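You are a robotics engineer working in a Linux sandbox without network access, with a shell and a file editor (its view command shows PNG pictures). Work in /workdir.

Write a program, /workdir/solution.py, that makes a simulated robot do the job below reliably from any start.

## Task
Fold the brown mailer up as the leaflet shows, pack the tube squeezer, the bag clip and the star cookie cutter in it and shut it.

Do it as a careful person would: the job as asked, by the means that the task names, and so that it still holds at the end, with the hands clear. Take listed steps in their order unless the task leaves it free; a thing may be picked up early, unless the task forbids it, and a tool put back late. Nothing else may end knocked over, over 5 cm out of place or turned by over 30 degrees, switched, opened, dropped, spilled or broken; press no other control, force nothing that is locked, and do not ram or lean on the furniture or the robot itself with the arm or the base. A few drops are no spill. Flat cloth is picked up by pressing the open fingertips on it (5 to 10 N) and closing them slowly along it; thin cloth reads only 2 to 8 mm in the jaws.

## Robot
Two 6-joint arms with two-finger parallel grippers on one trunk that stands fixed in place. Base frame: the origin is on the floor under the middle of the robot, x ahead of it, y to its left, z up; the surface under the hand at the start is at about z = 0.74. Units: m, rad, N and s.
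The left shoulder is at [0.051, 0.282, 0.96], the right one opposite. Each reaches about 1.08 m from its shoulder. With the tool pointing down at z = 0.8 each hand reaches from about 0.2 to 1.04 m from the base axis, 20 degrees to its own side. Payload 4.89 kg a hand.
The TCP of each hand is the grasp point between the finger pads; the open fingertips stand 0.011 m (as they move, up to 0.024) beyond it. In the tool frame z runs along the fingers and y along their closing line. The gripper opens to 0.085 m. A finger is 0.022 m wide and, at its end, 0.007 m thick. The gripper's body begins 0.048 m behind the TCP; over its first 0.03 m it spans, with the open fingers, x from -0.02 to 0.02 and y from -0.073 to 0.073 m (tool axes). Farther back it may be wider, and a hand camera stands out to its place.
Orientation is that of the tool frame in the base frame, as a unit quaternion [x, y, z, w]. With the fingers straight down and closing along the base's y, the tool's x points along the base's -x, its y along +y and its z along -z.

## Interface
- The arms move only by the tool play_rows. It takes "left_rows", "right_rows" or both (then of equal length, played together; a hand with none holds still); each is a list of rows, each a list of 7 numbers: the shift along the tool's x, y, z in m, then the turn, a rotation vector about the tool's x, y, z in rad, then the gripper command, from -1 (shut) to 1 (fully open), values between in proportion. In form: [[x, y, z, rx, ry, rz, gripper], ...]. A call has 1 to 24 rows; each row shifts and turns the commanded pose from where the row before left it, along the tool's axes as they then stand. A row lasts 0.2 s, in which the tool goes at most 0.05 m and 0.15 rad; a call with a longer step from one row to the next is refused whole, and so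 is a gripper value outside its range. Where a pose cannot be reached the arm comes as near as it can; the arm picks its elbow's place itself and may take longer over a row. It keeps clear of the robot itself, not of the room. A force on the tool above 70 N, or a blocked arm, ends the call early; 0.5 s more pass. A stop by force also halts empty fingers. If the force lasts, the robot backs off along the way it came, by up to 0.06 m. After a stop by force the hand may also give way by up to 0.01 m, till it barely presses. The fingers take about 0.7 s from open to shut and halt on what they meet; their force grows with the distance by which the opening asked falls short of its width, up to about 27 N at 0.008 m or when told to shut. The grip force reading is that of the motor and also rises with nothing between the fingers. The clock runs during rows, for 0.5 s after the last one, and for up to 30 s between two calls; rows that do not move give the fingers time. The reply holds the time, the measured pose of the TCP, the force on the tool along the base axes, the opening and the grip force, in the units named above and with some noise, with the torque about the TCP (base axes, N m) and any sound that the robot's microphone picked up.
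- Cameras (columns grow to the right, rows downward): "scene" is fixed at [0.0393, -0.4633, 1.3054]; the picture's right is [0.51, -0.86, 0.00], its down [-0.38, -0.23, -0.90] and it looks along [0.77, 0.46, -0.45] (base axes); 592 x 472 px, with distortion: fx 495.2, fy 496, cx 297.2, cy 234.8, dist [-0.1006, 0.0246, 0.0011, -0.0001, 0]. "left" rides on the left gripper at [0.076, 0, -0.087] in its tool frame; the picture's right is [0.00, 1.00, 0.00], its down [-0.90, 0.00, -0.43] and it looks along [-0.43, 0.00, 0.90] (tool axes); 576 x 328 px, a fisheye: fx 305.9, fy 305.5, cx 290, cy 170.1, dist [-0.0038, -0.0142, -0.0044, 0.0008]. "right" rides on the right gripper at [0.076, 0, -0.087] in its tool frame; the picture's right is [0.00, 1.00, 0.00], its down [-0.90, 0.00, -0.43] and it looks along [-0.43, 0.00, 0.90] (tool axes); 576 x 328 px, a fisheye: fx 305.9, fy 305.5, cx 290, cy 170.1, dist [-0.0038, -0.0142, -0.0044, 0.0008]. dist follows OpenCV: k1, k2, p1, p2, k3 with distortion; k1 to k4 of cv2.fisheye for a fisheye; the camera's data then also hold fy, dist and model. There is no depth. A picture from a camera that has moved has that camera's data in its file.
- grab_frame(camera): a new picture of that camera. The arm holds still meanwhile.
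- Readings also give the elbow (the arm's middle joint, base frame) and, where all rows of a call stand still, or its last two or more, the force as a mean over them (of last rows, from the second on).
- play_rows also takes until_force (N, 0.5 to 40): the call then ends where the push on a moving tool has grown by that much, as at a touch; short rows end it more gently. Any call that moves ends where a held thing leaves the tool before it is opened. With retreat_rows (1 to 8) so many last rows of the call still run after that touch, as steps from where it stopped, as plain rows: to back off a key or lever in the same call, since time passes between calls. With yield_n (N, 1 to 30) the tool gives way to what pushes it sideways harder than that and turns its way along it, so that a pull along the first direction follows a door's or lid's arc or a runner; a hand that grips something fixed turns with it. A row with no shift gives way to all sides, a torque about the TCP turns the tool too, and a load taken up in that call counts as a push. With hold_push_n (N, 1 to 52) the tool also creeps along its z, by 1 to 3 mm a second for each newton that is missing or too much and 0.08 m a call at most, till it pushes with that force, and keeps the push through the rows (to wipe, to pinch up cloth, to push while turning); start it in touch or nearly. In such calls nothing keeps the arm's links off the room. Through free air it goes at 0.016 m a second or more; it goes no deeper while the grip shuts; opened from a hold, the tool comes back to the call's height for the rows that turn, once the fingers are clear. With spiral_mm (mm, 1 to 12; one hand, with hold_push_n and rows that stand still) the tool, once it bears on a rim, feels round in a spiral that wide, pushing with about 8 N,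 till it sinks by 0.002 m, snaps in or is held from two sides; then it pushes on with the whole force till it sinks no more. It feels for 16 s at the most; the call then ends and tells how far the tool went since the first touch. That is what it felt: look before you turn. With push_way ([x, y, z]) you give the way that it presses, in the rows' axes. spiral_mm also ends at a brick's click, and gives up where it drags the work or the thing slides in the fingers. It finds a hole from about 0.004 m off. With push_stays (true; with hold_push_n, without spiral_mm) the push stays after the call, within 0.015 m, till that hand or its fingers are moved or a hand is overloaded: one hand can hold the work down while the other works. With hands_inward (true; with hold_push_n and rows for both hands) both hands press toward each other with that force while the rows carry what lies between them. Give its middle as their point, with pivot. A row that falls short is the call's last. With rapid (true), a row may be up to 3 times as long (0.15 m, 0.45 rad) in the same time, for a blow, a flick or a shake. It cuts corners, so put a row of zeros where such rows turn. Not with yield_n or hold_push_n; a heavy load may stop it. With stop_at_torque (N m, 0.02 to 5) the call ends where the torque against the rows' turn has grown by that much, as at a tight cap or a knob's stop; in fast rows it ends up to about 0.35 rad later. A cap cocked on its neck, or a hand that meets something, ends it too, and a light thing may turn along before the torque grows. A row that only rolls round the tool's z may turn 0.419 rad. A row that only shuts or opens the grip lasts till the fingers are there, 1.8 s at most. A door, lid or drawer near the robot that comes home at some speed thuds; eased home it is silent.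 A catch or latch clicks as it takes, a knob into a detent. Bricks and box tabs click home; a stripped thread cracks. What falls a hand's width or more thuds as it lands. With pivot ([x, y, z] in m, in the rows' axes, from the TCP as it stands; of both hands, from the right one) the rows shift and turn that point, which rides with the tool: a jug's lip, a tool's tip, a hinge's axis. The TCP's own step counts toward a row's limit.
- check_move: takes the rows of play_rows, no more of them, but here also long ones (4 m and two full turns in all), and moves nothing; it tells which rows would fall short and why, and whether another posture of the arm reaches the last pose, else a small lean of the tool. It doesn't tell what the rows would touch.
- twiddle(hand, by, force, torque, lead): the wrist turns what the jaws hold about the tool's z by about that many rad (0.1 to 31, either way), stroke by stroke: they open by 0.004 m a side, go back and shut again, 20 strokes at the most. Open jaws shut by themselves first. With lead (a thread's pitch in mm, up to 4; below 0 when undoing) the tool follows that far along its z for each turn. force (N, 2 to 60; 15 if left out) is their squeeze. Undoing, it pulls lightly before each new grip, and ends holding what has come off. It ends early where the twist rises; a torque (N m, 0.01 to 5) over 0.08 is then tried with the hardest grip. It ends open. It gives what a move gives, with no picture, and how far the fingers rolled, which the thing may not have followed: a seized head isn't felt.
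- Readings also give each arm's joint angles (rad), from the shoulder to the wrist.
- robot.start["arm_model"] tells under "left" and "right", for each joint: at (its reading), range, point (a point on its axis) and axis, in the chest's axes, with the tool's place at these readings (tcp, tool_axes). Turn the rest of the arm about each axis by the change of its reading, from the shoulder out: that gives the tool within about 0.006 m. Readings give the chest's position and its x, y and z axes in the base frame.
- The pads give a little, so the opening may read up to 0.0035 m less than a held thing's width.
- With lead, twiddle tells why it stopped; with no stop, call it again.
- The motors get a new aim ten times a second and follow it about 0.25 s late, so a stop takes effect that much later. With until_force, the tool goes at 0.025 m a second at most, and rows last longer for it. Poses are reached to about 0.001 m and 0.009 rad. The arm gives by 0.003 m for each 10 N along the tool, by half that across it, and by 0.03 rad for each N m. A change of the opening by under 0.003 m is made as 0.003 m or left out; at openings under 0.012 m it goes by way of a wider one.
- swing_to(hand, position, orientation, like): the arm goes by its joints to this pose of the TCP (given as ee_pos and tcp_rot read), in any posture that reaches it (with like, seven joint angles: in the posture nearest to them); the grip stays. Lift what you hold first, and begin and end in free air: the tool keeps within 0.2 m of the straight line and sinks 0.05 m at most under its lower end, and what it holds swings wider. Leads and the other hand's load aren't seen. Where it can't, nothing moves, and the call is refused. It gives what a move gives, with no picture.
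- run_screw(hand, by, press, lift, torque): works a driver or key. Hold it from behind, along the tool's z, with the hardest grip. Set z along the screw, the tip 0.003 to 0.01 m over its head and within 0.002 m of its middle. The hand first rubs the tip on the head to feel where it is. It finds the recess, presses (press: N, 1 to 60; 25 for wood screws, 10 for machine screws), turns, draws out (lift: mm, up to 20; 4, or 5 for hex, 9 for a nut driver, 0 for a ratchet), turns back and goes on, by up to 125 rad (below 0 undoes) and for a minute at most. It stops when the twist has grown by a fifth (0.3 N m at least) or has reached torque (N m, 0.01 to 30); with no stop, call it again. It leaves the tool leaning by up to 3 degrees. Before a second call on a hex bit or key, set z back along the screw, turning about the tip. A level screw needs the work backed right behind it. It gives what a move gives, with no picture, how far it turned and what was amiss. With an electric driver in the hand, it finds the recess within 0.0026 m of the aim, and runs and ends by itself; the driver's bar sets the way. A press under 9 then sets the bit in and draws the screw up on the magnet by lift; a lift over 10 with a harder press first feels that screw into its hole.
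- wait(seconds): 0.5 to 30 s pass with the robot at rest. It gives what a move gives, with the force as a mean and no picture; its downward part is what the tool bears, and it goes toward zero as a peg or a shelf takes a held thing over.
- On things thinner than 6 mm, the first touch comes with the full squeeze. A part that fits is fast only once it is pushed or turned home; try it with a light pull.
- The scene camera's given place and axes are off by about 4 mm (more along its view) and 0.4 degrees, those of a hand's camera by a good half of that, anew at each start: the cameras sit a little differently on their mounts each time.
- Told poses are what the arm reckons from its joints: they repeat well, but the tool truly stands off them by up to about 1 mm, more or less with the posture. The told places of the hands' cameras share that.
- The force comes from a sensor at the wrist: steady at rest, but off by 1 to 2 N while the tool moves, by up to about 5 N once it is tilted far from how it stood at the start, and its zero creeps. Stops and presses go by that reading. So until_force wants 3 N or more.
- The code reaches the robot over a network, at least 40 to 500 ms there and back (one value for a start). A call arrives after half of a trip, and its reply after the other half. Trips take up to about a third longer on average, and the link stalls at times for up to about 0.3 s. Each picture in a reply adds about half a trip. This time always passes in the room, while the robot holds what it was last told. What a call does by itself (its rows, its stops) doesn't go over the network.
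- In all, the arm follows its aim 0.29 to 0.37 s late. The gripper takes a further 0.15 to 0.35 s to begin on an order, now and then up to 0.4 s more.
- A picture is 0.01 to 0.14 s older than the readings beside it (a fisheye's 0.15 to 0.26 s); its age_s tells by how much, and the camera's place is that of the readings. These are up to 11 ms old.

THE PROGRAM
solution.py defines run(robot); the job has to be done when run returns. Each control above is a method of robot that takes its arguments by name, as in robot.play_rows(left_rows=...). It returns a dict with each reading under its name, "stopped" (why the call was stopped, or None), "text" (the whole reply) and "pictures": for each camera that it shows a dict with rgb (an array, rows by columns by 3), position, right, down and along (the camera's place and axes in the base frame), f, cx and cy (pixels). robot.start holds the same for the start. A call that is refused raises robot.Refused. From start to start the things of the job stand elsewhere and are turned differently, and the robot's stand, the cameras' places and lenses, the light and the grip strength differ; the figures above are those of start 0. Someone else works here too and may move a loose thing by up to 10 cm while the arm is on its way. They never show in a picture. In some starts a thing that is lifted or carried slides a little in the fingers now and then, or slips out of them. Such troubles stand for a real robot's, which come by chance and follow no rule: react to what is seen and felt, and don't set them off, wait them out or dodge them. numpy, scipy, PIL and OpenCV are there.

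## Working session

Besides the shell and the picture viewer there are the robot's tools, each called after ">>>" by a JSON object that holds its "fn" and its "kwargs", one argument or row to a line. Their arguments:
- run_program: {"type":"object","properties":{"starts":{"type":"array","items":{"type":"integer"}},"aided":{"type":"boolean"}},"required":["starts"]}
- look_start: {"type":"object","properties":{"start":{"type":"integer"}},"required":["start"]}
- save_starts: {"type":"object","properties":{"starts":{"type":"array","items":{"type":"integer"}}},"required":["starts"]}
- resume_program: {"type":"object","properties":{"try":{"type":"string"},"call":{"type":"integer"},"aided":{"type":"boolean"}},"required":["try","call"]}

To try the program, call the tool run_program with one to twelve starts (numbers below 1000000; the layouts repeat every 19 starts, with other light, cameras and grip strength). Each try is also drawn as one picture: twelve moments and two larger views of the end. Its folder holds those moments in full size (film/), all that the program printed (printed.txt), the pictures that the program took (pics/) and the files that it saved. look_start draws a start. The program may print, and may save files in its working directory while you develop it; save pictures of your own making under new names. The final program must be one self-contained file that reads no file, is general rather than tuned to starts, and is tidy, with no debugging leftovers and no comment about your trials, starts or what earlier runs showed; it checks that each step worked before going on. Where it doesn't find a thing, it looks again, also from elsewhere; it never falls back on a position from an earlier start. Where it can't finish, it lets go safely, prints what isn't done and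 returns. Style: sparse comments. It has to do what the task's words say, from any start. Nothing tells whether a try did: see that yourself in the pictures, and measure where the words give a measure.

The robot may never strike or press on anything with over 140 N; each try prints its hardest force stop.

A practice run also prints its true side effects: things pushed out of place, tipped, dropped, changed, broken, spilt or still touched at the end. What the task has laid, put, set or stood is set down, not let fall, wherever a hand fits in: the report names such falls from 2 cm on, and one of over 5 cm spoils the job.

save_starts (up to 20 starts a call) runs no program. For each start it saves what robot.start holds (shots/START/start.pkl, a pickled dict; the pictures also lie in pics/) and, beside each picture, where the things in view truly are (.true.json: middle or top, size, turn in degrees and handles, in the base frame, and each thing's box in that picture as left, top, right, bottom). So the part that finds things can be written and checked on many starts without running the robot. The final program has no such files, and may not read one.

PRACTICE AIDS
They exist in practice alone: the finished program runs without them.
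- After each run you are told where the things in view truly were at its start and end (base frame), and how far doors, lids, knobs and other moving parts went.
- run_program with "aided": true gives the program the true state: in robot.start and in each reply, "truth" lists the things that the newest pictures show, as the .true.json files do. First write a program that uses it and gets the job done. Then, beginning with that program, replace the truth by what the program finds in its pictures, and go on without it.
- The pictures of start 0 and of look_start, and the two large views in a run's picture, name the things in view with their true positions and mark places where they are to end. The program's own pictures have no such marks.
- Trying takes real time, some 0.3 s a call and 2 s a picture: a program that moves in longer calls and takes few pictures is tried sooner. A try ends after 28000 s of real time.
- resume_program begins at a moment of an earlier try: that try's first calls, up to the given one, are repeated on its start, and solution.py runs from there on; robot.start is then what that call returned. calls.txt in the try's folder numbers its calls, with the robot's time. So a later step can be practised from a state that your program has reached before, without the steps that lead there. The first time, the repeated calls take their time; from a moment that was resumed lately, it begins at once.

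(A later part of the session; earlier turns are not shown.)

>>> {"fn": "resume_program", "kwargs": {
  "try": "019_start4",
  "call": 42,
  "aided": true
}}

```text
start 4: the program ran to its end; ended at 223 s after 54 calls; force stops 0; side effects: none; picture: runs/021_start4/film.png
truly, at the start (base frame, m): brown mailer middle [0.616, -0.037, 0.741], turned -101.0 degrees; tube squeezer middle [0.724, -0.266, 0.748], turned 28.0 degrees; brown mailer inside top [0.62, -0.038, 0.743], turned -101.0 degrees; bag clip middle [0.76, 0.167, 0.748], turned 44.0 degrees; star cookie cutter middle [0.602, 0.307, 0.748], turned 109.0 degrees; brown mailer right inner wall middle [0.58, -0.228, 0.741], turned to -0.0 degrees (shut 90.0, open 0.0); brown mailer right wall top middle [0.586, -0.194, 0.741], turned to -0.0 degrees (shut 90.0, open 0.0); brown mailer right front ear middle [0.515, -0.133, 0.741], turned to -0.0 degrees (shut 90.0, open 0.0); brown mailer right outer wall middle [0.593, -0.16, 0.741], turned to -0.0 degrees (shut 90.0, open 0.0); brown mailer left inner wall middle [0.653, 0.153, 0.741], turned to -0.0 degrees (shut 90.0, open 0.0); brown mailer right back ear middle [0.675, -0.163, 0.741], turned to 0.0 degrees (shut 90.0, open 0.0); brown mailer left wall top middle [0.647, 0.119, 0.741], turned to -0.0 degrees (shut 90.0, open 0.0); brown mailer left front ear middle [0.558, 0.088, 0.741], turned to -0.0 degrees (shut 90.0, open 0.0); brown mailer left outer wall middle [0.64, 0.085, 0.741], turned to -0.0 degrees (shut 90.0, open 0.0); brown mailer front wall middle [0.535, -0.022, 0.741], turned to 0.0 degrees (shut 90.0, open 0.0); brown mailer left back ear middle [0.718, 0.058, 0.741], turned to 0.0 degrees (shut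 90.0, open 0.0)
truly, at the end (base frame, m): brown mailer middle [0.65, 0.077, 0.741], turned -4.0 degrees; brown mailer inside top [0.651, 0.081, 0.743], turned -4.0 degrees; bag clip middle [0.561, 0.56, 0.748], turned 0.0 degrees; star cookie cutter middle [0.661, 0.559, 0.748], turned 179.0 degrees; brown mailer left lid wing middle [0.554, 0.197, 0.827], turned to 0.2 degrees (shut 90.0, open 0.0); brown mailer front wall middle [0.646, 0.021, 0.772], turned to 82.0 degrees (shut 90.0, open 0.0); brown mailer tuck flap middle [0.663, 0.256, 0.865], turned to 1.3 degrees (shut 90.0, open 0.0); brown mailer back wall middle [0.655, 0.137, 0.772], turned to 73.9 degrees (shut 90.0, open 0.0); brown mailer lid middle [0.658, 0.189, 0.827], turned to -44.5 degrees (shut 90.0, open 0.0); brown mailer left front ear middle [0.534, 0.029, 0.771], turned to -0.8 degrees (shut 90.0, open 0.0); brown mailer right front ear middle [0.758, 0.013, 0.771], turned to -0.8 degrees (shut 90.0, open 0.0); brown mailer left back ear middle [0.542, 0.145, 0.77], turned to -1.2 degrees (shut 90.0, open 0.0); brown mailer right back ear middle [0.767, 0.129, 0.77], turned to -1.2 degrees (shut 90.0, open 0.0); brown mailer right lid wing middle [0.763, 0.181, 0.827], turned to 0.1 degrees (shut 90.0, open 0.0); brown mailer left outer wall middle [0.526, 0.086, 0.742], turned to 0.0 degrees (shut 90.0, open 0.0); brown mailer right outer wall middle [0.775, 0.068, 0.742], turned to 0.1 degrees (shut 90.0, open 0.0)
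truly, parts that move: brown mailer right inner wall turns from 90 (shut) to 0 (open) degrees: -0 at the start, -0 to 0.3 on the way, 0.3 at the end; brown mailer right wall top turns from 90 (shut) to 0 (open) degrees: -0 at the start, -0.3 to -0 on the way, -0.3 at the end; brown mailer right front ear turns from 90 (shut) to 0 (open) degrees: -0 at the start, -8.8 to -0 on the way, -0.8 at the end; brown mailer right outer wall turns from 90 (shut) to 0 (open) degrees: -0 at the start, -0 to 0.1 on the way, 0.1 at the end; brown mailer left inner wall turns from 90 (shut) to 0 (open) degrees: -0 at the start, -0 to -0 on the way, -0 at the end; brown mailer right back ear turns from 90 (shut) to 0 (open) degrees: 0 at the start, -4.4 to 0.1 on the way, -1.2 at the end; brown mailer left wall top turns from 90 (shut) to 0 (open) degrees: -0 at the start, -0 to -0 on the way, 0 at the end; brown mailer left front ear turns from 90 (shut) to 0 (open) degrees: -0 at the start, -8.8 to 0.2 on the way, -0.8 at the end
[-0.2 -6.9  5.2] w85.4 fw=138.7
held t=133 l:[ 1.  26.9  5.7] F[-0.9  7.3 22. ] w0.0 r:[  0.5 -23.1  30.8] F[-1.  -6.1  4.4] w85.4 fw=139.2
to 60 t=136 r:[  0.7 -87.   38.5] F[-0.3 -1.6  0.8] w85.0 fw=82.1
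end t=140 l:[-1.9 23.6 96.2] F[-0.8  0.2 -0.2] w0.0 r:[   1.  -117.4  128.6] F[ 0.4 -1.1  0.7] w85.0 fw=82.0 box[-0.1  2. ]0 lfe=-0.8 rfe=-0.8
hold [-0.8 -0.  21.1] t=151 r:[  0.1 -22.6   3.4] F[-1.3 -0.2 21.1] w0.0
table -1.6 t=157 l:[  0.2 288.1  -0.1] F[-0.3 -1.3  2.1] w76.4 bw=0.0 l=-0.0 tf=0.0
in -3.5 9.5 t=163 l:[  0.4 281.8  -0.4] F[-2.   8.8  1.6] w76.4 bw=0.0 l=-0.0 tf=0.0
to 4 t=166 l:[  0.  280.6  13.4] F[ 0.4  9.  -0.1] w76.4 bw=1.9 l=2.7 tf=0.0
to 14 t=170 l:[  0.3 266.9  44.1] F[-0.5  5.3  0.1] w76.8 bw=8.5 l=7.6 tf=3.7
to 30 t=173 l:[  0.1 239.8  91.1] F[ 0.3  2.2 -1.2] w76.8 bw=19.1 l=13.6 tf=5.0
to 48 t=175 l:[  0.2 193.6 137.7] F[-0.9  1.3 -1.6] w76.8 bw=37.4 l=13.1 tf=4.7
to 80 t=178 l:[  0.4  96.  186.6] F[-0.2  1.8 -0.1] w76.8 bw=71.4 l=10.9 tf=4.0
held t=183 l:[  0.4  96.1 186.7] F[ 0.5  1.9 -0.2] w76.8 r:[  0.4 -24.    3.4] F[-1.  -3.6 21.3] w0.0 bw=72.1 l=10.0 tf=3.8
to 40 t=186 l:[  0.1 216.4 118.1] F[ 0.2  0.6 -0.9] w76.8 bw=38.5 l=1.4 tf=1.6
off t=187 l:[  0.1 275.9 117.8] F[ 0.1  0.8 -0.2] w76.8 r:[  0.4 -23.9   3.4] F[-0.8 -3.1 21.2] w0.0 bw=35.4 l=0.8 tf=1.4
astride t=195 l:[-106.   138.3   74.3] F[ 0.1  0.2 -0.7] w85.0 r:[  0.5 -23.8   3.4] F[-0.9 -3.  21.2] w0.0 bw=35.4 l=0.8 tf=1.4
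pinched t=199 l:[-106.   137.8   74.3] F[ 0.   0.1 -0.1] w2.7 r:[  0.5 -23.8   3.4] F[-0.8 -2.9 21.2] w0.0 bw=38.9 l=2.6 tf=1.4
bend t=201 l:[-106.1  117.2   93.3] F[-1.3  4.7 -3.6] w3.1 r:[  0.5 -23.7   3.4] F[-0.8 -2.9 21.3] w0.0 bw=57.6 l=-8.2 tf=1.4
bend t=203 l:[-106.    70.6  106.6] F[-3.   6.3  2.2] w3.1 r:[  0.5 -23.8   3.4] F[-0.4 -2.9 20.9] w0.0 bw=97.0 l=-40.4 tf=1.4
bend t=205 l:[-106.1   29.7   88.7] F[-3.7  4.9  5. ] w2.7 r:[  0.6 -23.8   3.4] F[-0.2 -2.9 20.9] w0.0 bw=136.7 l=-76.0 tf=1.4
held t=213 l:[-105.9   29.1   88.4] F[-3.   4.3  3.8] w2.7 r:[  0.7 -23.8   3.4] F[-0.  -3.  20.9] w0.0 bw=136.9 l=-76.3 tf=1.4
back t=217 l:[-105.6   97.6   95.4] F[-0.3  1.4 -3.7] w2.7 r:[  0.8 -23.5   3.4] F[-0.1 -2.5 21.1] w0.0 bw=83.4 l=-45.1 tf=1.3
off t=221 l:[-128.2  166.2  148.2] F[-0.5  0.9 -1.4] w49.5 r:[  0.7 -23.5   3.4] F[ 0.1 -2.6 21. ] w0.0 bw=74.1 l=-44.5 tf=1.3
end t=223 l:[-127.9  166.2  148. ] F[ 0.1  1.  -1.6] w49.5 r:[ -1.6 -23.6 122. ] F[-0.6 -0.   0.2] w0.0 bw=73.9 l=-44.5 tf=1.3 box[ 0.1 -1. ]0 fw=82.0 lbe=-1.2 rbe=-1.2
```

```bash
cd /workdir; head -16 runs/021*/printed.txt
```

```text
hold [-1.7 -1.  22.2] t=101 l:[ 0.5 23.8  5.7] F[-1.5 -0.6 22.5] w0.0
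table -0.9 t=107 r:[   0.2 -130.7   -0.1] F[0.  0.2 1.4] w85.0 fw=0.0
in -2.3 9.0 t=112 r:[   0.  -125.7   -0.2] F[-1.6 -8.9  3.3] w85.0 fw=-0.0
to 12 t=115 r:[  -0.1 -124.     8.9] F[-0.1 -7.4 -1.3] w85.0 fw=9.0
to 30 t=118 r:[   0.5 -116.7   19.8] F[ -2.1 -14.7   1.4] w85.4 fw=23.1
to 54 t=121 r:[  1.  -99.5  41.9] F[ -2.6 -21.8  17.7] w85.4 fw=48.1
to 144 t=126 r:[  0.5 -23.4  31.1] F[-0.2 -6.9  5.2] w85.4 fw=138.7
held t=133 l:[ 1.  26.9  5.7] F[-0.9  7.3 22. ] w0.0 r:[  0.5 -23.1  30.8] F[-1.  -6.1  4.4] w85.4 fw=139.2
to 60 t=136 r:[  0.7 -87.   38.5] F[-0.3 -1.6  0.8] w85.0 fw=82.1
end t=140 l:[-1.9 23.6 96.2] F[-0.8  0.2 -0.2] w0.0 r:[   1.  -117.4  128.6] F[ 0.4 -1.1  0.7] w85.0 fw=82.0 box[-0.1  2. ]0 lfe=-0.8 rfe=-0.8
hold [-0.8 -0.  21.1] t=151 r:[  0.1 -22.6   3.4] F[-1.3 -0.2 21.1] w0.0
table -1.6 t=157 l:[  0.2 288.1  -0.1] F[-0.3 -1.3  2.1] w76.4 bw=0.0 l=-0.0 tf=0.0
in -3.5 9.5 t=163 l:[  0.4 281.8  -0.4] F[-2.   8.8  1.6] w76.4 bw=0.0 l=-0.0 tf=0.0
to 4 t=166 l:[  0.  280.6  13.4] F[ 0.4  9.  -0.1] w76.4 bw=1.9 l=2.7 tf=0.0
to 14 t=170 l:[  0.3 266.9  44.1] F[-0.5  5.3  0.1] w76.8 bw=8.5 l=7.6 tf=3.7
to 30 t=173 l:[  0.1 239.8  91.1] F[ 0.3  2.2 -1.2] w76.8 bw=19.1 l=13.6 tf=5.0
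```

```bash
cd /workdir; ls; ls src runs; cat src/10_rig.py
```

```text
__pycache__
mk.sh
pics
runs
shots
solution.py
src
start0
w
runs:
002_start0
003_start4
004_start4
005_start4
006_start4
007_start4
008_start4
009_start4
010_start4
011_start4
012_start4
013_start4
014_start4
015_start0
015_start1
015_start2
015_start3
015_start4
015_start5
015_start6
015_start7
015_start8
015_start9
016_start4
017_start4
018_start4
019_start4
020_start4
021_start4

src:
10_rig.py
40_fold.py
80_debug.py
x1.py
x2.py
x3.py
import re

import cv2
import numpy as np
from scipy.spatial.transform import Rotation

HANDS = ("left", "right")
OTHER = {"left": "right", "right": "left"}
SIDE = {"left": 1, "right": -1}
EX, EY, EZ = np.eye(3)
OPEN = 85.0


class Failed(Exception):
    pass


def vec(*v):
    return np.array(v, float)


def unit(v):
    return np.asarray(v, float) / np.linalg.norm(v)


def sin(deg):
    return np.sin(np.radians(deg))


def cos(deg):
    return np.cos(np.radians(deg))


def wrap(deg, span=360):
    return (deg + span / 2) % span - span / 2


def turn(axis, deg):
    return Rotation.from_rotvec(np.radians(deg) * np.asarray(axis, float)).as_matrix()


def aim(way, camera):
    """Tool axes with the fingers along `way` and the hand camera on the side of `camera`."""
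    z = unit(way)
    x = unit(camera - z * (camera @ z))
    return np.column_stack([x, np.cross(z, x), z])


def down(camera, lean=EX, deg=0):
    """Fingers down, the wrist leaning toward `lean`."""
    return turn(np.cross(EZ, unit(lean)), deg) @ aim(-EZ, camera)


def finger_length(width):
    """How far the fingertips stand beyond the TCP at this opening."""
    return np.sqrt(57.5 ** 2 - (width / 2 - 5.5) ** 2) - 33


class Frame:
    """A place on the table top; all lengths are in mm and all angles in degrees."""

    def __init__(self, origin, yaw):
        self.origin, self.yaw, self.axes = vec(*origin), yaw, turn(EZ, yaw)

    def out(self, p):
        return np.asarray(p, float) @ self.axes.T + self.origin

    def into(self, p):
        return (np.asarray(p, float) - self.origin) @ self.axes


class Arms:
    """Moves the fingertips through poses (point, axes, opening) that are given in `frame`."""

    def __init__(self, robot):
        self.robot, self.last = robot, robot.start
        self.frame = Frame((0, 0, 740), 0)
        self.goal = {h: self.measured(h) for h in HANDS}
        self.width = {h: min(self.opening(h), OPEN) for h in HANDS}
        self.heard, self.dropped = "", False

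    def opening(self, hand):
        return 1000 * self.last[hand + "_gripper_width"]

    def measured(self, hand):
        return 1000 * vec(*self.last[hand + "_ee_pos"]), Rotation.from_quat(self.last[hand + "_tcp_rot"]).as_matrix()

    def pose(self, hand):
        tcp, axes = self.goal[hand]
        tip = tcp + axes[:, 2] * finger_length(self.width[hand])
        return self.frame.into(tip), self.frame.axes.T @ axes, self.width[hand]

    def tip(self, hand):
        tcp, axes = self.measured(hand)
        return self.frame.into(tcp + axes[:, 2] * finger_length(min(self.opening(hand), OPEN)))

    def force(self, hand):
        return vec(*self.last.get(hand + "_mean force", self.last[hand + "_contact_force"])) @ self.frame.axes

    def _state(self, hand, point, axes, width):
        """A pose as numbers to interpolate: point, lean, roll (within the wrist's range) and opening."""
        axes = self.frame.axes @ axes
        lean = Rotation.align_vectors([axes[:, 2]], [-EZ])[0]
        x = -lean.inv().apply(axes[:, 0])
        middle = -20 * SIDE[hand]
        roll = middle + wrap(np.degrees(np.arctan2(x[1], x[0])) - middle)
        return vec(*point, *lean.as_rotvec()[:2], np.radians(roll), width)

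    def _steps(self, states, step):
        """Cuts the legs between the states into steps that fit in a row."""
        steps = {h: [self._state(h, *self.pose(h))] for h in states}
        for i in range(max(map(len, states.values()))):
            legs = {h: (steps[h][-1], s[min(i, len(s) - 1)] - steps[h][-1]) for h, s in states.items()}
            count = 1
            for _, d in legs.values():
                angle = np.linalg.norm(d[3:5]) + abs(d[5])
                count = max(count, (np.linalg.norm(d[:3]) + 24 * angle) / step, angle / 0.14, abs(d[6]) / 20)
            count = int(np.ceil(count - 1e-6))
            for hand, (begin, d) in legs.items():
                steps[hand] += [begin + d * k / count for k in range(1, count + 1)]
        return {h: s[1:] for h, s in steps.items()}

    def _row(self, hand, state):
        axes = Rotation.from_rotvec([*state[3:5], 0]).as_matrix() @ turn(EZ, np.degrees(state[5])) @ down(-EX)
        tcp = self.frame.out(state[:3]) - axes[:, 2] * finger_length(state[6])
        old_tcp, old_axes = self.goal[hand]
        self.goal[hand], self.width[hand] = (tcp, axes), state[6]
        spin = Rotation.from_matrix(old_axes.T @ axes).as_rotvec()
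        return [float(x) for x in (*((tcp - old_tcp) @ old_axes / 1000), *spin, np.clip(2 * state[6] / OPEN - 1, -1, 1))]

    def move(self, paths, step=40, rest=2, free=False, **options):
        """Plays a pose or a list of poses for each hand, then rests. Returns why it ended early, or None.

        `free` says that the hands end in free air, where the commanded pose can be taken from the readings."""
        states = {h: [self._state(h, *pose) for pose in (p if isinstance(p, list) else [p])] for h, p in paths.items()}
        states = self._steps(states, step)
        states = {h: s + s[-1:] * rest for h, s in states.items()}
        while left := len(next(iter(states.values()))):
            count = left if left <= 24 else min(24, left - 4)
            rows = {h + "_rows": [self._row(h, state) for state in s[:count]] for h, s in states.items()}
            self.take(self.robot.play_rows(**rows, **options))
            why = self.last["stopped"]
            for hand in states:
                off = np.linalg.norm(self.measured(hand)[0] - self.goal[hand][0])
                if why or off > 4 + np.linalg.norm(self.force(hand)) or free and count == left:
                    self.goal[hand] = self.measured(hand)
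            if why and "left the tool" not in why:
                return why
            if why:
                self.dropped = True
                count = min(int(re.search(r"row (\d+)", self.last["text"])[1]), left - 1)
            states = {h: s[count:] for h, s in states.items()}
            if count < left:
                states = self._steps(states, 45)
        return None

    def take(self, reply):
        self.last = reply
        self.heard += reply["text"]

    def shift(self, hand, by, width=None, **options):
        point, axes, now = self.pose(hand)
        return self.move({hand: (point + by, axes, now if width is None else width)}, **options)

    def wait(self, seconds):
        self.take(self.robot.wait(seconds=seconds))

    def picture(self, hand):
        return self.robot.grab_frame(camera=hand)["pictures"][hand]
```

```bash
cd /workdir; cat src/40_fold.py src/80_debug.py src/x3.py src/x2.py; cat mk.sh; tail -5 runs/021*/calls.txt
```

```text
CARD = 3.0
WALL = 62.5


class Crease:
    """A level fold line through `point`, whose panel lies flat along `out`."""

    def __init__(self, point, out, length, bow=0):
        self.point, self.out, self.length, self.bow = vec(*point), vec(*out), length, bow

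    def along(self, deg):
        return cos(deg) * self.out + sin(deg) * EZ

    def edge(self, deg):
        return self.point + self.length * self.along(deg)

    def pusher(self, corner, tilt, width):
        """The pose that puts the lower edge of the fingers' inward side at `corner`."""
        outward = self.along(-tilt)
        return corner + 11 * outward, aim(-self.along(90 - tilt), outward), width

    def behind(self, edge, deg, tilt, depth, width):
        """Fingers behind a panel that ends at `edge` and points along `deg`, reaching `depth` past that end."""
        corner = edge - CARD / 2 * self.along(deg + 90) - depth * self.along(max(deg, 90 - tilt))
        return self.pusher(corner, tilt, width)


def hold(arms, hand, point, axes, force=24):
    """Presses the card on the table with shut fingers."""
    arms.move({hand: [(point + 90 * EZ, axes, 0), (point + 6 * EZ, axes, 0)]}, free=True)
    zero = arms.force(hand)
    arms.shift(hand, -12 * EZ, step=4)
    for _ in range(3):
        felt = arms.force(hand) - zero
        error = felt - force * EZ
        if np.abs(error).max() < 4:
            break
        arms.shift(hand, np.clip(0.3 * error, -4, 4), step=3)
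    rep(arms, f'hold {felt}', (), (hand,))


def prise(arms, hand, crease, width, tilts, depth, P=()):
    """Catches a flat panel's edge on the side of the fingers; returns the fingers' pose for each angle of the panel."""
    def at(r, z):
        return {hand: crease.pusher(crease.point * (1, 1, 0) + r * crease.out + z * EZ, 0, width)}

    r, z = crease.length + 6, 0.5
    arms.move({hand: [at(r, 70)[hand], at(r, 5)[hand]]}, free=True)
    zero = arms.force(hand)
    while z > -2.5 and (arms.force(hand) - zero)[2] < 1.5:
        z -= 0.7
        arms.move(at(r, z))
    rep(arms, f'table {z:.1f}', P, (hand,))
    r = crease.length
    for _ in range(12):
        arms.move(at(r, z), step=2)
        felt = (arms.force(hand) - zero) @ crease.out
        if felt > 8:
            break
        r -= np.clip((9.5 - felt) / 3.5, 0.6, 1.5)
    rep(arms, f'in {r - crease.length:.1f} {felt:.1f}', P, (hand,))

    def pose(deg):
        tilt = np.interp(deg, *tilts)
        steep = deg + tilt
        short = np.interp(steep, [55, 75], [crease.length - r, 0]) + crease.bow * min(deg / 20, 1)
        edge = crease.edge(deg) - short * crease.along(deg)
        return crease.behind(edge, deg, tilt, np.interp(steep, [48, 80], [-z, depth]), width)

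    return pose


def sweep(arms, hand, pose, angles, P, **options):
    arms.move({hand: [pose(d) for d in angles]}, **options); rep(arms, f'to {angles[-1]:.0f}', P, (hand,))


def raise_front(arms):
    P=['front wall']
    hold(arms, "left", vec(0, 24, CARD), down(EY, EY, 20))
    pose = prise(arms, "right", Crease((0, -51.5, 1.5), -EY, WALL), OPEN, ([8, 26, 90, 145], [0, 30, 30, 15]), 12, P)
    sweep(arms, "right", pose, [0.7, 1.4, 2.1, 3, 4, 5, 6, 8, 10, 12], P)
    sweep(arms, "right", pose, np.arange(14, 31, 2), P)
    sweep(arms, "right", pose, np.arange(33, 55, 3), P)
    sweep(arms, "right", pose, np.arange(60, 145, 6), P)
    arms.wait(7); rep(arms,'held',P)
    sweep(arms, "right", pose, np.linspace(144, 60, 8), P)
    arms.shift("right", vec(0, -30, 90), free=True)
    arms.shift("left", 100 * EZ, free=True); rep(arms,'end',P+['box','left front ear','right front ear'])


def raise_back(arms):
    back = Crease((0, 51.5, 1.5), EY, 219.5, 3); P=['back wall','lid','tuck flap']
    hold(arms, "right", vec(0, -22, CARD), down(-EY, -EY, 8))
    pose = prise(arms, "left", back, 76, ([2, 14], [0, 36]), 22, P)
    sweep(arms, "left", pose, [0.2, 0.4, 0.7, 1, 1.5, 2, 3, 4], P)
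    sweep(arms, "left", pose, np.arange(5, 15, 1), P)
    sweep(arms, "left", pose, np.arange(16, 31, 2), P)
    sweep(arms, "left", pose, np.arange(33, 50, 3), P)
    sweep(arms, "left", pose, np.arange(52, 81, 4), P)
    arms.wait(4); rep(arms,'held',P)
    sweep(arms, "left", pose, np.linspace(80, 40, 8), P)
    arms.shift("left", vec(0, 60, 0), free=True); rep(arms,'off',P); snap(arms)


def set_back(arms):
    flap = Crease((0, 51.5, 1.5), EY, 219.5, 3); P=['back wall','lid','tuck flap']
    def wing(back, lid, width, away=0):
        way = flap.along(back + lid)
        axes = aim(-cos(15) * way + sin(15) * EX, -EX)
        return vec(-106, 51.5, 1.5) + 62.8 * flap.along(back) + 50 * way - away * axes[:, 2], axes, width

    arms.shift("left", vec(-130, 0, 60))
    arms.move({"left": [wing(38, 4, OPEN, 110), wing(38, 4, OPEN, 0)]}, step=25); rep(arms,'astride',P); snap(arms)
    arms.move({"left": wing(38, 4, 0)}, rest=4); rep(arms,'pinched',P)
    knots = np.array([(38, 4), (60, -12), (100, -45), (140, -80)])
    path = [wing(*(a + (b - a) * k / 5), 0) for a, b in zip(knots, knots[1:]) for k in range(1, 6)]
    for i in(0,5,10):
        arms.move({"left": path[i:i+5]}, step=12); rep(arms,'bend',P)
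    arms.wait(7); rep(arms,'held',P); snap(arms)
    arms.move({"left": [wing(b, l, 0) for b, l in np.linspace((140, -80), (84, -46), 6)]}, step=15); rep(arms,'back',P)
    arms.move({"left": [wing(84, -46, 50), wing(84, -46, 50, 90)]}, free=True); rep(arms,'off',P)
    arms.shift("right", 130 * EZ, free=True); snap(arms); rep(arms,'end',P+['box','front wall','left back ear','right back ear'])


import pickle, time
np.set_printoptions(precision=1, suppress=True, linewidth=200)
TRUE = {}; NOW = [0]
def _note(r):
    for t in r.get('truth', []):
        TRUE[t['name'].replace('brown mailer ', '')] = dict(t, at=r.get('time_s', NOW[0]))
_take = Arms.take
def _dtake(s, r):
    _take(s, r); NOW[0] = r['time_s']; _note(r)
    ex = [l for l in r['text'].split('\n') if l and not l.startswith(('time_s', 'left_', 'right_', 'chest', 'left joints', 'right joints', 'head pan', 'picture', 'camera'))]
    if ex and 'pictures' not in r or ex and not r['pictures']: print('  NOTE', round(r['time_s']), [e[:150].replace('the force on the tool changed by as much as was asked', 'touch') for e in ex])
Arms.take = _dtake
def true_frame(a):
    m = TRUE['brown mailer']; return Frame((1000 * m['centre'][0], 1000 * m['centre'][1], a.frame.origin[2]), m['yaw'])
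def snap(a, c='scene'):
    r = a.robot.grab_frame(camera=c); _note(r); return r['pictures'][c]
def rep(a, tag='', parts=(), hands=HANDS):
    o = f"{tag} t={a.last['time_s']:.0f}"
    for h in hands: o += f" {h[0]}:{a.tip(h)} F{a.force(h)} w{a.opening(h):.1f}"
    for p in parts:
        t = TRUE.get(p, {}); fresh = t.get('at') == a.last['time_s']
        if p == 'box':
            f = true_frame(a); o += f" box{a.frame.into(f.origin)[:2]}{wrap(f.yaw - a.frame.yaw):.0f}" + ('' if TRUE['brown mailer']['at'] == a.last['time_s'] else '?')
        else: o += f" {''.join(w[0] for w in p.split())}={t.get('now')}{'' if fresh else '?'}"
    print(o)

def run(robot):
    a=Arms(robot); _note(robot.start); snap(a); a.frame=true_frame(a)
    raise_front(a); snap(a); a.frame=true_frame(a)
    a.move({'left':(vec(0,280,120),down(EY),76)})
    raise_back(a)
    set_back(a)

ITEMS={'tube squeezer':34,'bag clip':22,'star cookie cutter':48}
ROOM=Frame((0,0,740),0)
CENTRE=vec(0,46,0)
SPOTS=[vec(x*s,y,0) for x,y in((193,0),(110,-80),(108,178),(45,242),(45,-85),(125,0),(110,80)) for s in(1,-1)]
def item_pose(name):
    t=TRUE[name]; return Frame((1000*t['centre'][0],1000*t['centre'][1],740),t['yaw'])
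def near_roll(a,hand,axis):
    c=axis if (a.frame.axes@axis)[0]<0 else -axis
    return c
def pick(a,h,name):
    a.frame=item_pose(name); R=down(near_roll(a,h,EX)); w=ITEMS[name]
    a.move({h:[(vec(0,0,90),R,w+24),(vec(0,0,30),R,w+24)]},free=True)
    a.move({h:[(vec(0,0,4),R,w+24)]},step=12,rest=0)
    a.move({h:[(vec(0,0,4),R,w)]},rest=0); p=a.pose(h)
    a.move({h:(vec(0,0,4)-EZ*(finger_length(w-10)-finger_length(w)),R,w-10)},rest=4); rep(a,'grip '+name,(),(h,))
    a.shift(h,90*EZ,step=25); rep(a,'lifted',(),(h,))
def put(a,h,name,frame,gap=16):
    a.frame=frame; R=down(near_roll(a,h,EX)); w=ITEMS[name]; dz=finger_length(w-10)-finger_length(w)
    a.move({h:[(vec(0,0,94),R,w-10),(vec(0,0,20),R,w-10)]},free=True)
    a.move({h:(vec(0,0,4-dz),R,w-10)},step=6); rep(a,'set',(),(h,))
    a.move({h:(vec(0,0,4),R,w+gap)},rest=3)
    a.shift(h,90*EZ,step=25,free=True)
def drag(a,now,to,edge):
    a.frame=ROOM
    c0,c1=now.out(CENTRE),to.out(CENTRE); dy=np.clip(wrap(to.yaw-now.yaw)*1.1,-65,65)
    way=[(c0,0),(c1,0)]+[(c1,dy*k/6) for k in range(1,7)]
    def track(s): return np.array([ROOM.into(c+turn(EZ,now.yaw+y)@(s-CENTRE)) for c,y in way])
    tracks=[t for t in map(track,SPOTS) if t[:,0].min()>edge+20 and t[:,0].max()<920]
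    pair=max(((l,r) for l in tracks for r in tracks),key=lambda p:(p[0]-p[1])[:,1].min())
    print('pair',pair[0][0],pair[1][0],(pair[0]-pair[1])[:,1].min())
    P={h:[(p,turn(EZ,y-dy/2)@down(-EX),0) for p,(c,y) in zip(t,way)] for h,t in zip(HANDS,pair)}
    lift=lambda q,z:(q[0]+z*EZ,q[1],q[2])
    a.move({h:[lift(P[h][0],60),lift(P[h][0],10)] for h in HANDS},free=True)
    a.move({h:lift(P[h][0],-1.5) for h in HANDS},step=4); rep(a,'pressed')
    a.move({h:[lift(q,-1.5) for q in P[h][1:]] for h in HANDS},step=14); rep(a,'dragged')
    a.move({h:lift(P[h][-1],60) for h in HANDS},free=True)
def run(robot):
    a=Arms(robot); _note(robot.start); snap(a); edge=457
    for h,n,p in(('left','bag clip',(560,560)),('left','star cookie cutter',(660,560)),('right','tube squeezer',(560,-420))):
        pick(a,h,n); put(a,h,n,Frame((*p,740),0))
    to=Frame((edge+190,60,740),0)
    for i in range(4):
        a.frame=ROOM; snap(a); now=true_frame(a); print('now',now.origin,now.yaw)
        if abs(now.yaw)<6 and np.linalg.norm(now.origin-to.origin)<25: break
        drag(a,now,to,edge)
    snap(a)
#!/bin/bash
cd /workdir; cat "$@" > solution.py; python3 -m py_compile solution.py && echo built
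92 213.2 s grab_frame
93 216.9 s play_rows
94 220.6 s play_rows
95 222.7 s play_rows
96 222.8 s grab_frame
```

```bash
cd /workdir; ls runs/021_start4 runs/021_start4/* | head -70; cat runs/021_start4/printed.txt | cut -c1-220; cat w/mock.py; cat w/cam.py; cat w/mos.py; ls w
```

```text
runs/021_start4/calls.txt
runs/021_start4/film.png
runs/021_start4/printed.txt
runs/021_start4/solution.py

runs/021_start4:
calls.txt
film
film.png
pics
printed.txt
solution.py

runs/021_start4/film:
00_92s.png
01_92s.png
02_104s.png
03_111s.png
04_125s.png
05_140s.png
06_156s.png
07_175s.png
08_187s.png
09_195s.png
10_213s.png
11_223s.png

runs/021_start4/pics:
057_scene.json
057_scene.png
058_scene.json
058_scene.png
082_scene.json
082_scene.png
109_scene.json
109_scene.png
112_scene.json
112_scene.png
119_scene.json
119_scene.png
123_scene.json
123_scene.png
hold [-1.7 -1.  22.2] t=101 l:[ 0.5 23.8  5.7] F[-1.5 -0.6 22.5] w0.0
table -0.9 t=107 r:[   0.2 -130.7   -0.1] F[0.  0.2 1.4] w85.0 fw=0.0
in -2.3 9.0 t=112 r:[   0.  -125.7   -0.2] F[-1.6 -8.9  3.3] w85.0 fw=-0.0
to 12 t=115 r:[  -0.1 -124.     8.9] F[-0.1 -7.4 -1.3] w85.0 fw=9.0
to 30 t=118 r:[   0.5 -116.7   19.8] F[ -2.1 -14.7   1.4] w85.4 fw=23.1
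to 54 t=121 r:[  1.  -99.5  41.9] F[ -2.6 -21.8  17.7] w85.4 fw=48.1
to 144 t=126 r:[  0.5 -23.4  31.1] F[-0.2 -6.9  5.2] w85.4 fw=138.7
held t=133 l:[ 1.  26.9  5.7] F[-0.9  7.3 22. ] w0.0 r:[  0.5 -23.1  30.8] F[-1.  -6.1  4.4] w85.4 fw=139.2
to 60 t=136 r:[  0.7 -87.   38.5] F[-0.3 -1.6  0.8] w85.0 fw=82.1
end t=140 l:[-1.9 23.6 96.2] F[-0.8  0.2 -0.2] w0.0 r:[   1.  -117.4  128.6] F[ 0.4 -1.1  0.7] w85.0 fw=82.0 box[-0.1  2. ]0 lfe=-0.8 rfe=-0.8
hold [-0.8 -0.  21.1] t=151 r:[  0.1 -22.6   3.4] F[-1.3 -0.2 21.1] w0.0
table -1.6 t=157 l:[  0.2 288.1  -0.1] F[-0.3 -1.3  2.1] w76.4 bw=0.0 l=-0.0 tf=0.0
in -3.5 9.5 t=163 l:[  0.4 281.8  -0.4] F[-2.   8.8  1.6] w76.4 bw=0.0 l=-0.0 tf=0.0
to 4 t=166 l:[  0.  280.6  13.4] F[ 0.4  9.  -0.1] w76.4 bw=1.9 l=2.7 tf=0.0
to 14 t=170 l:[  0.3 266.9  44.1] F[-0.5  5.3  0.1] w76.8 bw=8.5 l=7.6 tf=3.7
to 30 t=173 l:[  0.1 239.8  91.1] F[ 0.3  2.2 -1.2] w76.8 bw=19.1 l=13.6 tf=5.0
to 48 t=175 l:[  0.2 193.6 137.7] F[-0.9  1.3 -1.6] w76.8 bw=37.4 l=13.1 tf=4.7
to 80 t=178 l:[  0.4  96.  186.6] F[-0.2  1.8 -0.1] w76.8 bw=71.4 l=10.9 tf=4.0
held t=183 l:[  0.4  96.1 186.7] F[ 0.5  1.9 -0.2] w76.8 r:[  0.4 -24.    3.4] F[-1.  -3.6 21.3] w0.0 bw=72.1 l=10.0 tf=3.8
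to 40 t=186 l:[  0.1 216.4 118.1] F[ 0.2  0.6 -0.9] w76.8 bw=38.5 l=1.4 tf=1.6
off t=187 l:[  0.1 275.9 117.8] F[ 0.1  0.8 -0.2] w76.8 r:[  0.4 -23.9   3.4] F[-0.8 -3.1 21.2] w0.0 bw=35.4 l=0.8 tf=1.4
astride t=195 l:[-106.   138.3   74.3] F[ 0.1  0.2 -0.7] w85.0 r:[  0.5 -23.8   3.4] F[-0.9 -3.  21.2] w0.0 bw=35.4 l=0.8 tf=1.4
pinched t=199 l:[-106.   137.8   74.3] F[ 0.   0.1 -0.1] w2.7 r:[  0.5 -23.8   3.4] F[-0.8 -2.9 21.2] w0.0 bw=38.9 l=2.6 tf=1.4
bend t=201 l:[-106.1  117.2   93.3] F[-1.3  4.7 -3.6] w3.1 r:[  0.5 -23.7   3.4] F[-0.8 -2.9 21.3] w0.0 bw=57.6 l=-8.2 tf=1.4
bend t=203 l:[-106.    70.6  106.6] F[-3.   6.3  2.2] w3.1 r:[  0.5 -23.8   3.4] F[-0.4 -2.9 20.9] w0.0 bw=97.0 l=-40.4 tf=1.4
bend t=205 l:[-106.1   29.7   88.7] F[-3.7  4.9  5. ] w2.7 r:[  0.6 -23.8   3.4] F[-0.2 -2.9 20.9] w0.0 bw=136.7 l=-76.0 tf=1.4
held t=213 l:[-105.9   29.1   88.4] F[-3.   4.3  3.8] w2.7 r:[  0.7 -23.8   3.4] F[-0.  -3.  20.9] w0.0 bw=136.9 l=-76.3 tf=1.4
back t=217 l:[-105.6   97.6   95.4] F[-0.3  1.4 -3.7] w2.7 r:[  0.8 -23.5   3.4] F[-0.1 -2.5 21.1] w0.0 bw=83.4 l=-45.1 tf=1.3
off t=221 l:[-128.2  166.2  148.2] F[-0.5  0.9 -1.4] w49.5 r:[  0.7 -23.5   3.4] F[ 0.1 -2.6 21. ] w0.0 bw=74.1 l=-44.5 tf=1.3
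end t=223 l:[-127.9  166.2  148. ] F[ 0.1  1.  -1.6] w49.5 r:[ -1.6 -23.6 122. ] F[-0.6 -0.   0.2] w0.0 bw=73.9 l=-44.5 tf=1.3 box[ 0.1 -1. ]0 fw=82.0 lbe=-1.2 rbe=-1.2
"""kinematic stand-in: python3 w/mock.py START [x y yaw]"""
import sys,pickle,json,runpy,numpy as np
from scipy.spatial.transform import Rotation as Rot
class Mock:
    class Refused(Exception): pass
    def __init__(s,n,box=None):
        s.start=pickle.load(open(f'/workdir/shots/{n}/start.pkl','rb')); T={}
        for c in ('scene','left','right'):
            for t in json.load(open(f'/workdir/shots/{n}/pics/000_{c}.true.json'))['things']: T[t['name']]=t
        if box: T['brown mailer'].update(centre=[box[0],box[1],.741],yaw=box[2])
        s.T=T; s.start['truth']=list(T.values()); s.M=s.start['arm_model']; s.t=0; s.calls=0
        s.q={h:np.array(s.M[h]['at']) for h in('left','right')}; s.w={h:.085 for h in s.q}
        s.p={h:(np.array(s.start[h+'_ee_pos']),Rot.from_quat(s.start[h+'_tcp_rot']).as_matrix()) for h in s.q}
        s.said=set()
    def fk(s,h,q):
        m=s.M[h]; R=np.eye(3); t=np.array([0,0,.96]); J=[]; pts=[]
        for i in(0,1,3,4,5,6):
            a=R@np.array(m['axis'][i]); p=R@np.array(m['point'][i])+t; J.append((a,p)); pts.append(p)
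            Q=Rot.from_rotvec(a/np.linalg.norm(a)*(q[i]-m['at'][i])).as_matrix(); R=Q@R; t=Q@(t-p)+p
        P=R@np.array(m['tcp'])+t
        return P,R@np.array(m['tool_axes']).T,np.array([[*np.cross(a,P-p),*a] for a,p in J]).T,pts
    def ik(s,h):
        q=s.q[h].copy(); P,R=s.p[h]; lim=np.array(s.M[h]['range'])
        for _ in range(20):
            p,r,J,pts=s.fk(h,q); e=np.r_[P-p,Rot.from_matrix(R@r.T).as_rotvec()]
            if np.abs(e).max()<2e-4: break
            q[[0,1,3,4,5,6]]+=np.clip(np.linalg.solve(J.T@J+1e-5*np.eye(6),J.T@e),-.2,.2); q=np.clip(q,lim[:,0],lim[:,1])
        s.q[h]=q
        if np.abs(e).max()>2e-3: s.warn(f'{h} falls short {np.round(e,3)} q={np.round(q,2)}',h+'short')
        if abs(np.sin(q[5]))<.25: s.warn(f'{h} wrist near singular q={np.round(q,2)}',h+'sing')
        return pts,p,r
    def warn(s,t,k):
        if (k,s.calls) not in s.said: s.said.add((k,s.calls)); print(f'  !! call {s.calls} t={s.t:.0f}: {t}')
    def spheres(s,h,pts,p,r):
        o=[(p+r[:,2]*.015+r[:,1]*k*s.w[h]/2,.012) for k in(-1,1)]+[(p-r[:,2]*.06+r[:,1]*k*.045,.022) for k in(-1,0,1)]
        o+=[(p-r[:,2]*d,.042) for d in(.1,.13,.16)]+[(p+r@[.076,0,-.1],.025)]
        o+=[(pts[5]-r[:,2]*d,.05) for d in(.0,.05,.1,.12)]+[(pts[4],.055),(pts[3],.06)]
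        o+=[(pts[3]+(pts[2]-pts[3])*k,.05) for k in np.linspace(0,1,6)]
        return np.array([c for c,_ in o]),np.array([k for _,k in o])
    def reply(s):
        r=dict(stopped=None,text='',time_s=s.t,pictures={},truth=list(s.T.values()))
        for h in s.q:
            r[h+'_ee_pos']=list(s.p[h][0]); r[h+'_tcp_rot']=list(Rot.from_matrix(s.p[h][1]).as_quat())
            r[h+'_contact_force']=[0,0,0]; r[h+'_torque']=[0,0,0]; r[h+'_gripper_width']=s.w[h]; r[h+'_finger_force']=0; r[h+'_joint angles']=list(s.q[h])
        return r
    def play_rows(s,left_rows=None,right_rows=None,**k):
        R={h:r for h,r in(('left',left_rows),('right',right_rows)) if r}; n={len(r) for r in R.values()}; s.calls+=1
        assert len(n)==1 and 1<=min(n)<=24,n
        for i in range(min(n)):
            for h,rows in R.items():
                r=np.array(rows[i]); assert np.linalg.norm(r[:3])<=.05 and np.linalg.norm(r[3:6])<=.15 and abs(r[6])<=1,r
                p,Q=s.p[h]; s.p[h]=(p+Q@r[:3],Q@Rot.from_rotvec(r[3:6]).as_matrix()); s.w[h]=(r[6]+1)*.0425
            (c,k1),(d,k2)=[s.spheres(h,*s.ik(h)) for h in s.q]
            g=np.linalg.norm(c[:,None]-d[None],axis=-1)-k1[:,None]-k2[None]
            if g.min()<.015: s.warn(f'arms {g.min():.3f} {np.unravel_index(g.argmin(),g.shape)}','arms')
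            for cc,kk,h in((c,k1,'left'),(d,k2,'right')):
                z=(cc[:,2]-kk)[2:]
                if z.min()<.745: s.warn(f'{h} low {z.min():.3f} part {z.argmin()+2}','low')
            s.t+=.2
        s.t+=.8
        return s.reply()
    def wait(s,seconds): s.t+=seconds; s.calls+=1; return s.reply()
    def grab_frame(s,camera): s.calls+=1; return dict(stopped=None,text='',pictures={camera:s.start['pictures'][camera]},truth=list(s.T.values()))
if __name__=='__main__':
    m=Mock(int(sys.argv[1]),[float(x) for x in sys.argv[2:5]] or None)
    runpy.run_path('/workdir/solution.py')['run'](m); print('mock done t=%.0f calls=%d'%(m.t,m.calls))
import numpy as np, cv2, json, pickle
def project(pic,P):
    P=np.asarray(P,float); d=P-np.asarray(pic['position'])
    x=d@np.asarray(pic['right']); y=d@np.asarray(pic['down']); z=d@np.asarray(pic['along'])
    k=pic.get('dist',[0]*5)
    if pic.get('model')=='fisheye':
        r=np.hypot(x,y)+1e-12; t=np.arctan2(r,z); t2=t*t
        s=t*(1+t2*(k[0]+t2*(k[1]+t2*(k[2]+t2*k[3]))))/r; a,b=x*s,y*s
    else:
        x,y=x/z,y/z; r2=x*x+y*y; s=1+r2*(k[0]+r2*(k[1]+r2*k[4]))
        a=x*s+2*k[2]*x*y+k[3]*(r2+2*x*x); b=y*s+k[2]*(r2+2*y*y)+2*k[3]*x*y
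    return np.stack([pic['cx']+pic['f']*a,pic['cy']+pic.get('fy',pic['f'])*b],-1)
def load(base):
    p=json.load(open(base+'.json')); p['rgb']=cv2.imread(base+'.png')[:,:,::-1].copy(); return p
def ortho(pic,c,yaw,xr,yr,res,z=0.743):
    X,Y=np.meshgrid(np.arange(xr[0],xr[1],res),np.arange(yr[1],yr[0],-res))
    cs,sn=np.cos(yaw),np.sin(yaw)
    P=np.stack([c[0]+cs*X-sn*Y,c[1]+sn*X+cs*Y,X*0+z],-1)
    uv=project(pic,P).astype(np.float32)
    return cv2.remap(pic['rgb'],uv[...,0],uv[...,1],cv2.INTER_CUBIC)
import sys,pickle,numpy as np,cv2
sys.path.insert(0,'w')
from cam import project
def mosaic(pics,res=0.004):
    x,y=np.meshgrid(np.arange(1.25,0.2,-res),np.arange(0.8,-0.8,-res),indexing='ij')
    P=np.stack([x,y,x*0+.742],-1); best=np.full(x.shape,1e9); out=np.zeros(x.shape+(3,),np.uint8)
    for p in pics:
        uv=project(p,P).astype(np.float32); u,v=uv[...,0],uv[...,1]
        ok=(u>5)&(u<570)&(v>2)&(v<325)&~((v>205)&(((u>40)&(u<200))|((u>380)&(u<545))))
        d=np.linalg.norm(P-np.array(p['position']),axis=-1)+1e9*~ok
        im=cv2.remap(p['rgb'],u,v,cv2.INTER_LINEAR); m=d<best; out[m]=im[m]; best[m]=d[m]
    return out
if __name__=='__main__':
    ims=[]
    for n in range(9):
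        d=pickle.load(open(f'runs/015_start{n}/survey.pkl','rb'))
        im=mosaic(d['pics'])[:,:,::-1].copy()
        for x in np.arange(.3,1.25,.1): cv2.line(im,(0,int((1.25-x)/.004)),(8,int((1.25-x)/.004)),(0,0,255))
        cv2.putText(im,str(n),(15,20),0,.7,(0,0,255),2); ims.append(im)
    cv2.imwrite('w/a.png',np.vstack([np.hstack(ims[i:i+3]) for i in(0,3,6)]))
a.png
b.png
base.py
cam.py
m0.png
m12.png
m18.png
m6.png
mock.py
mos.py
pr.sh
tab.py
```

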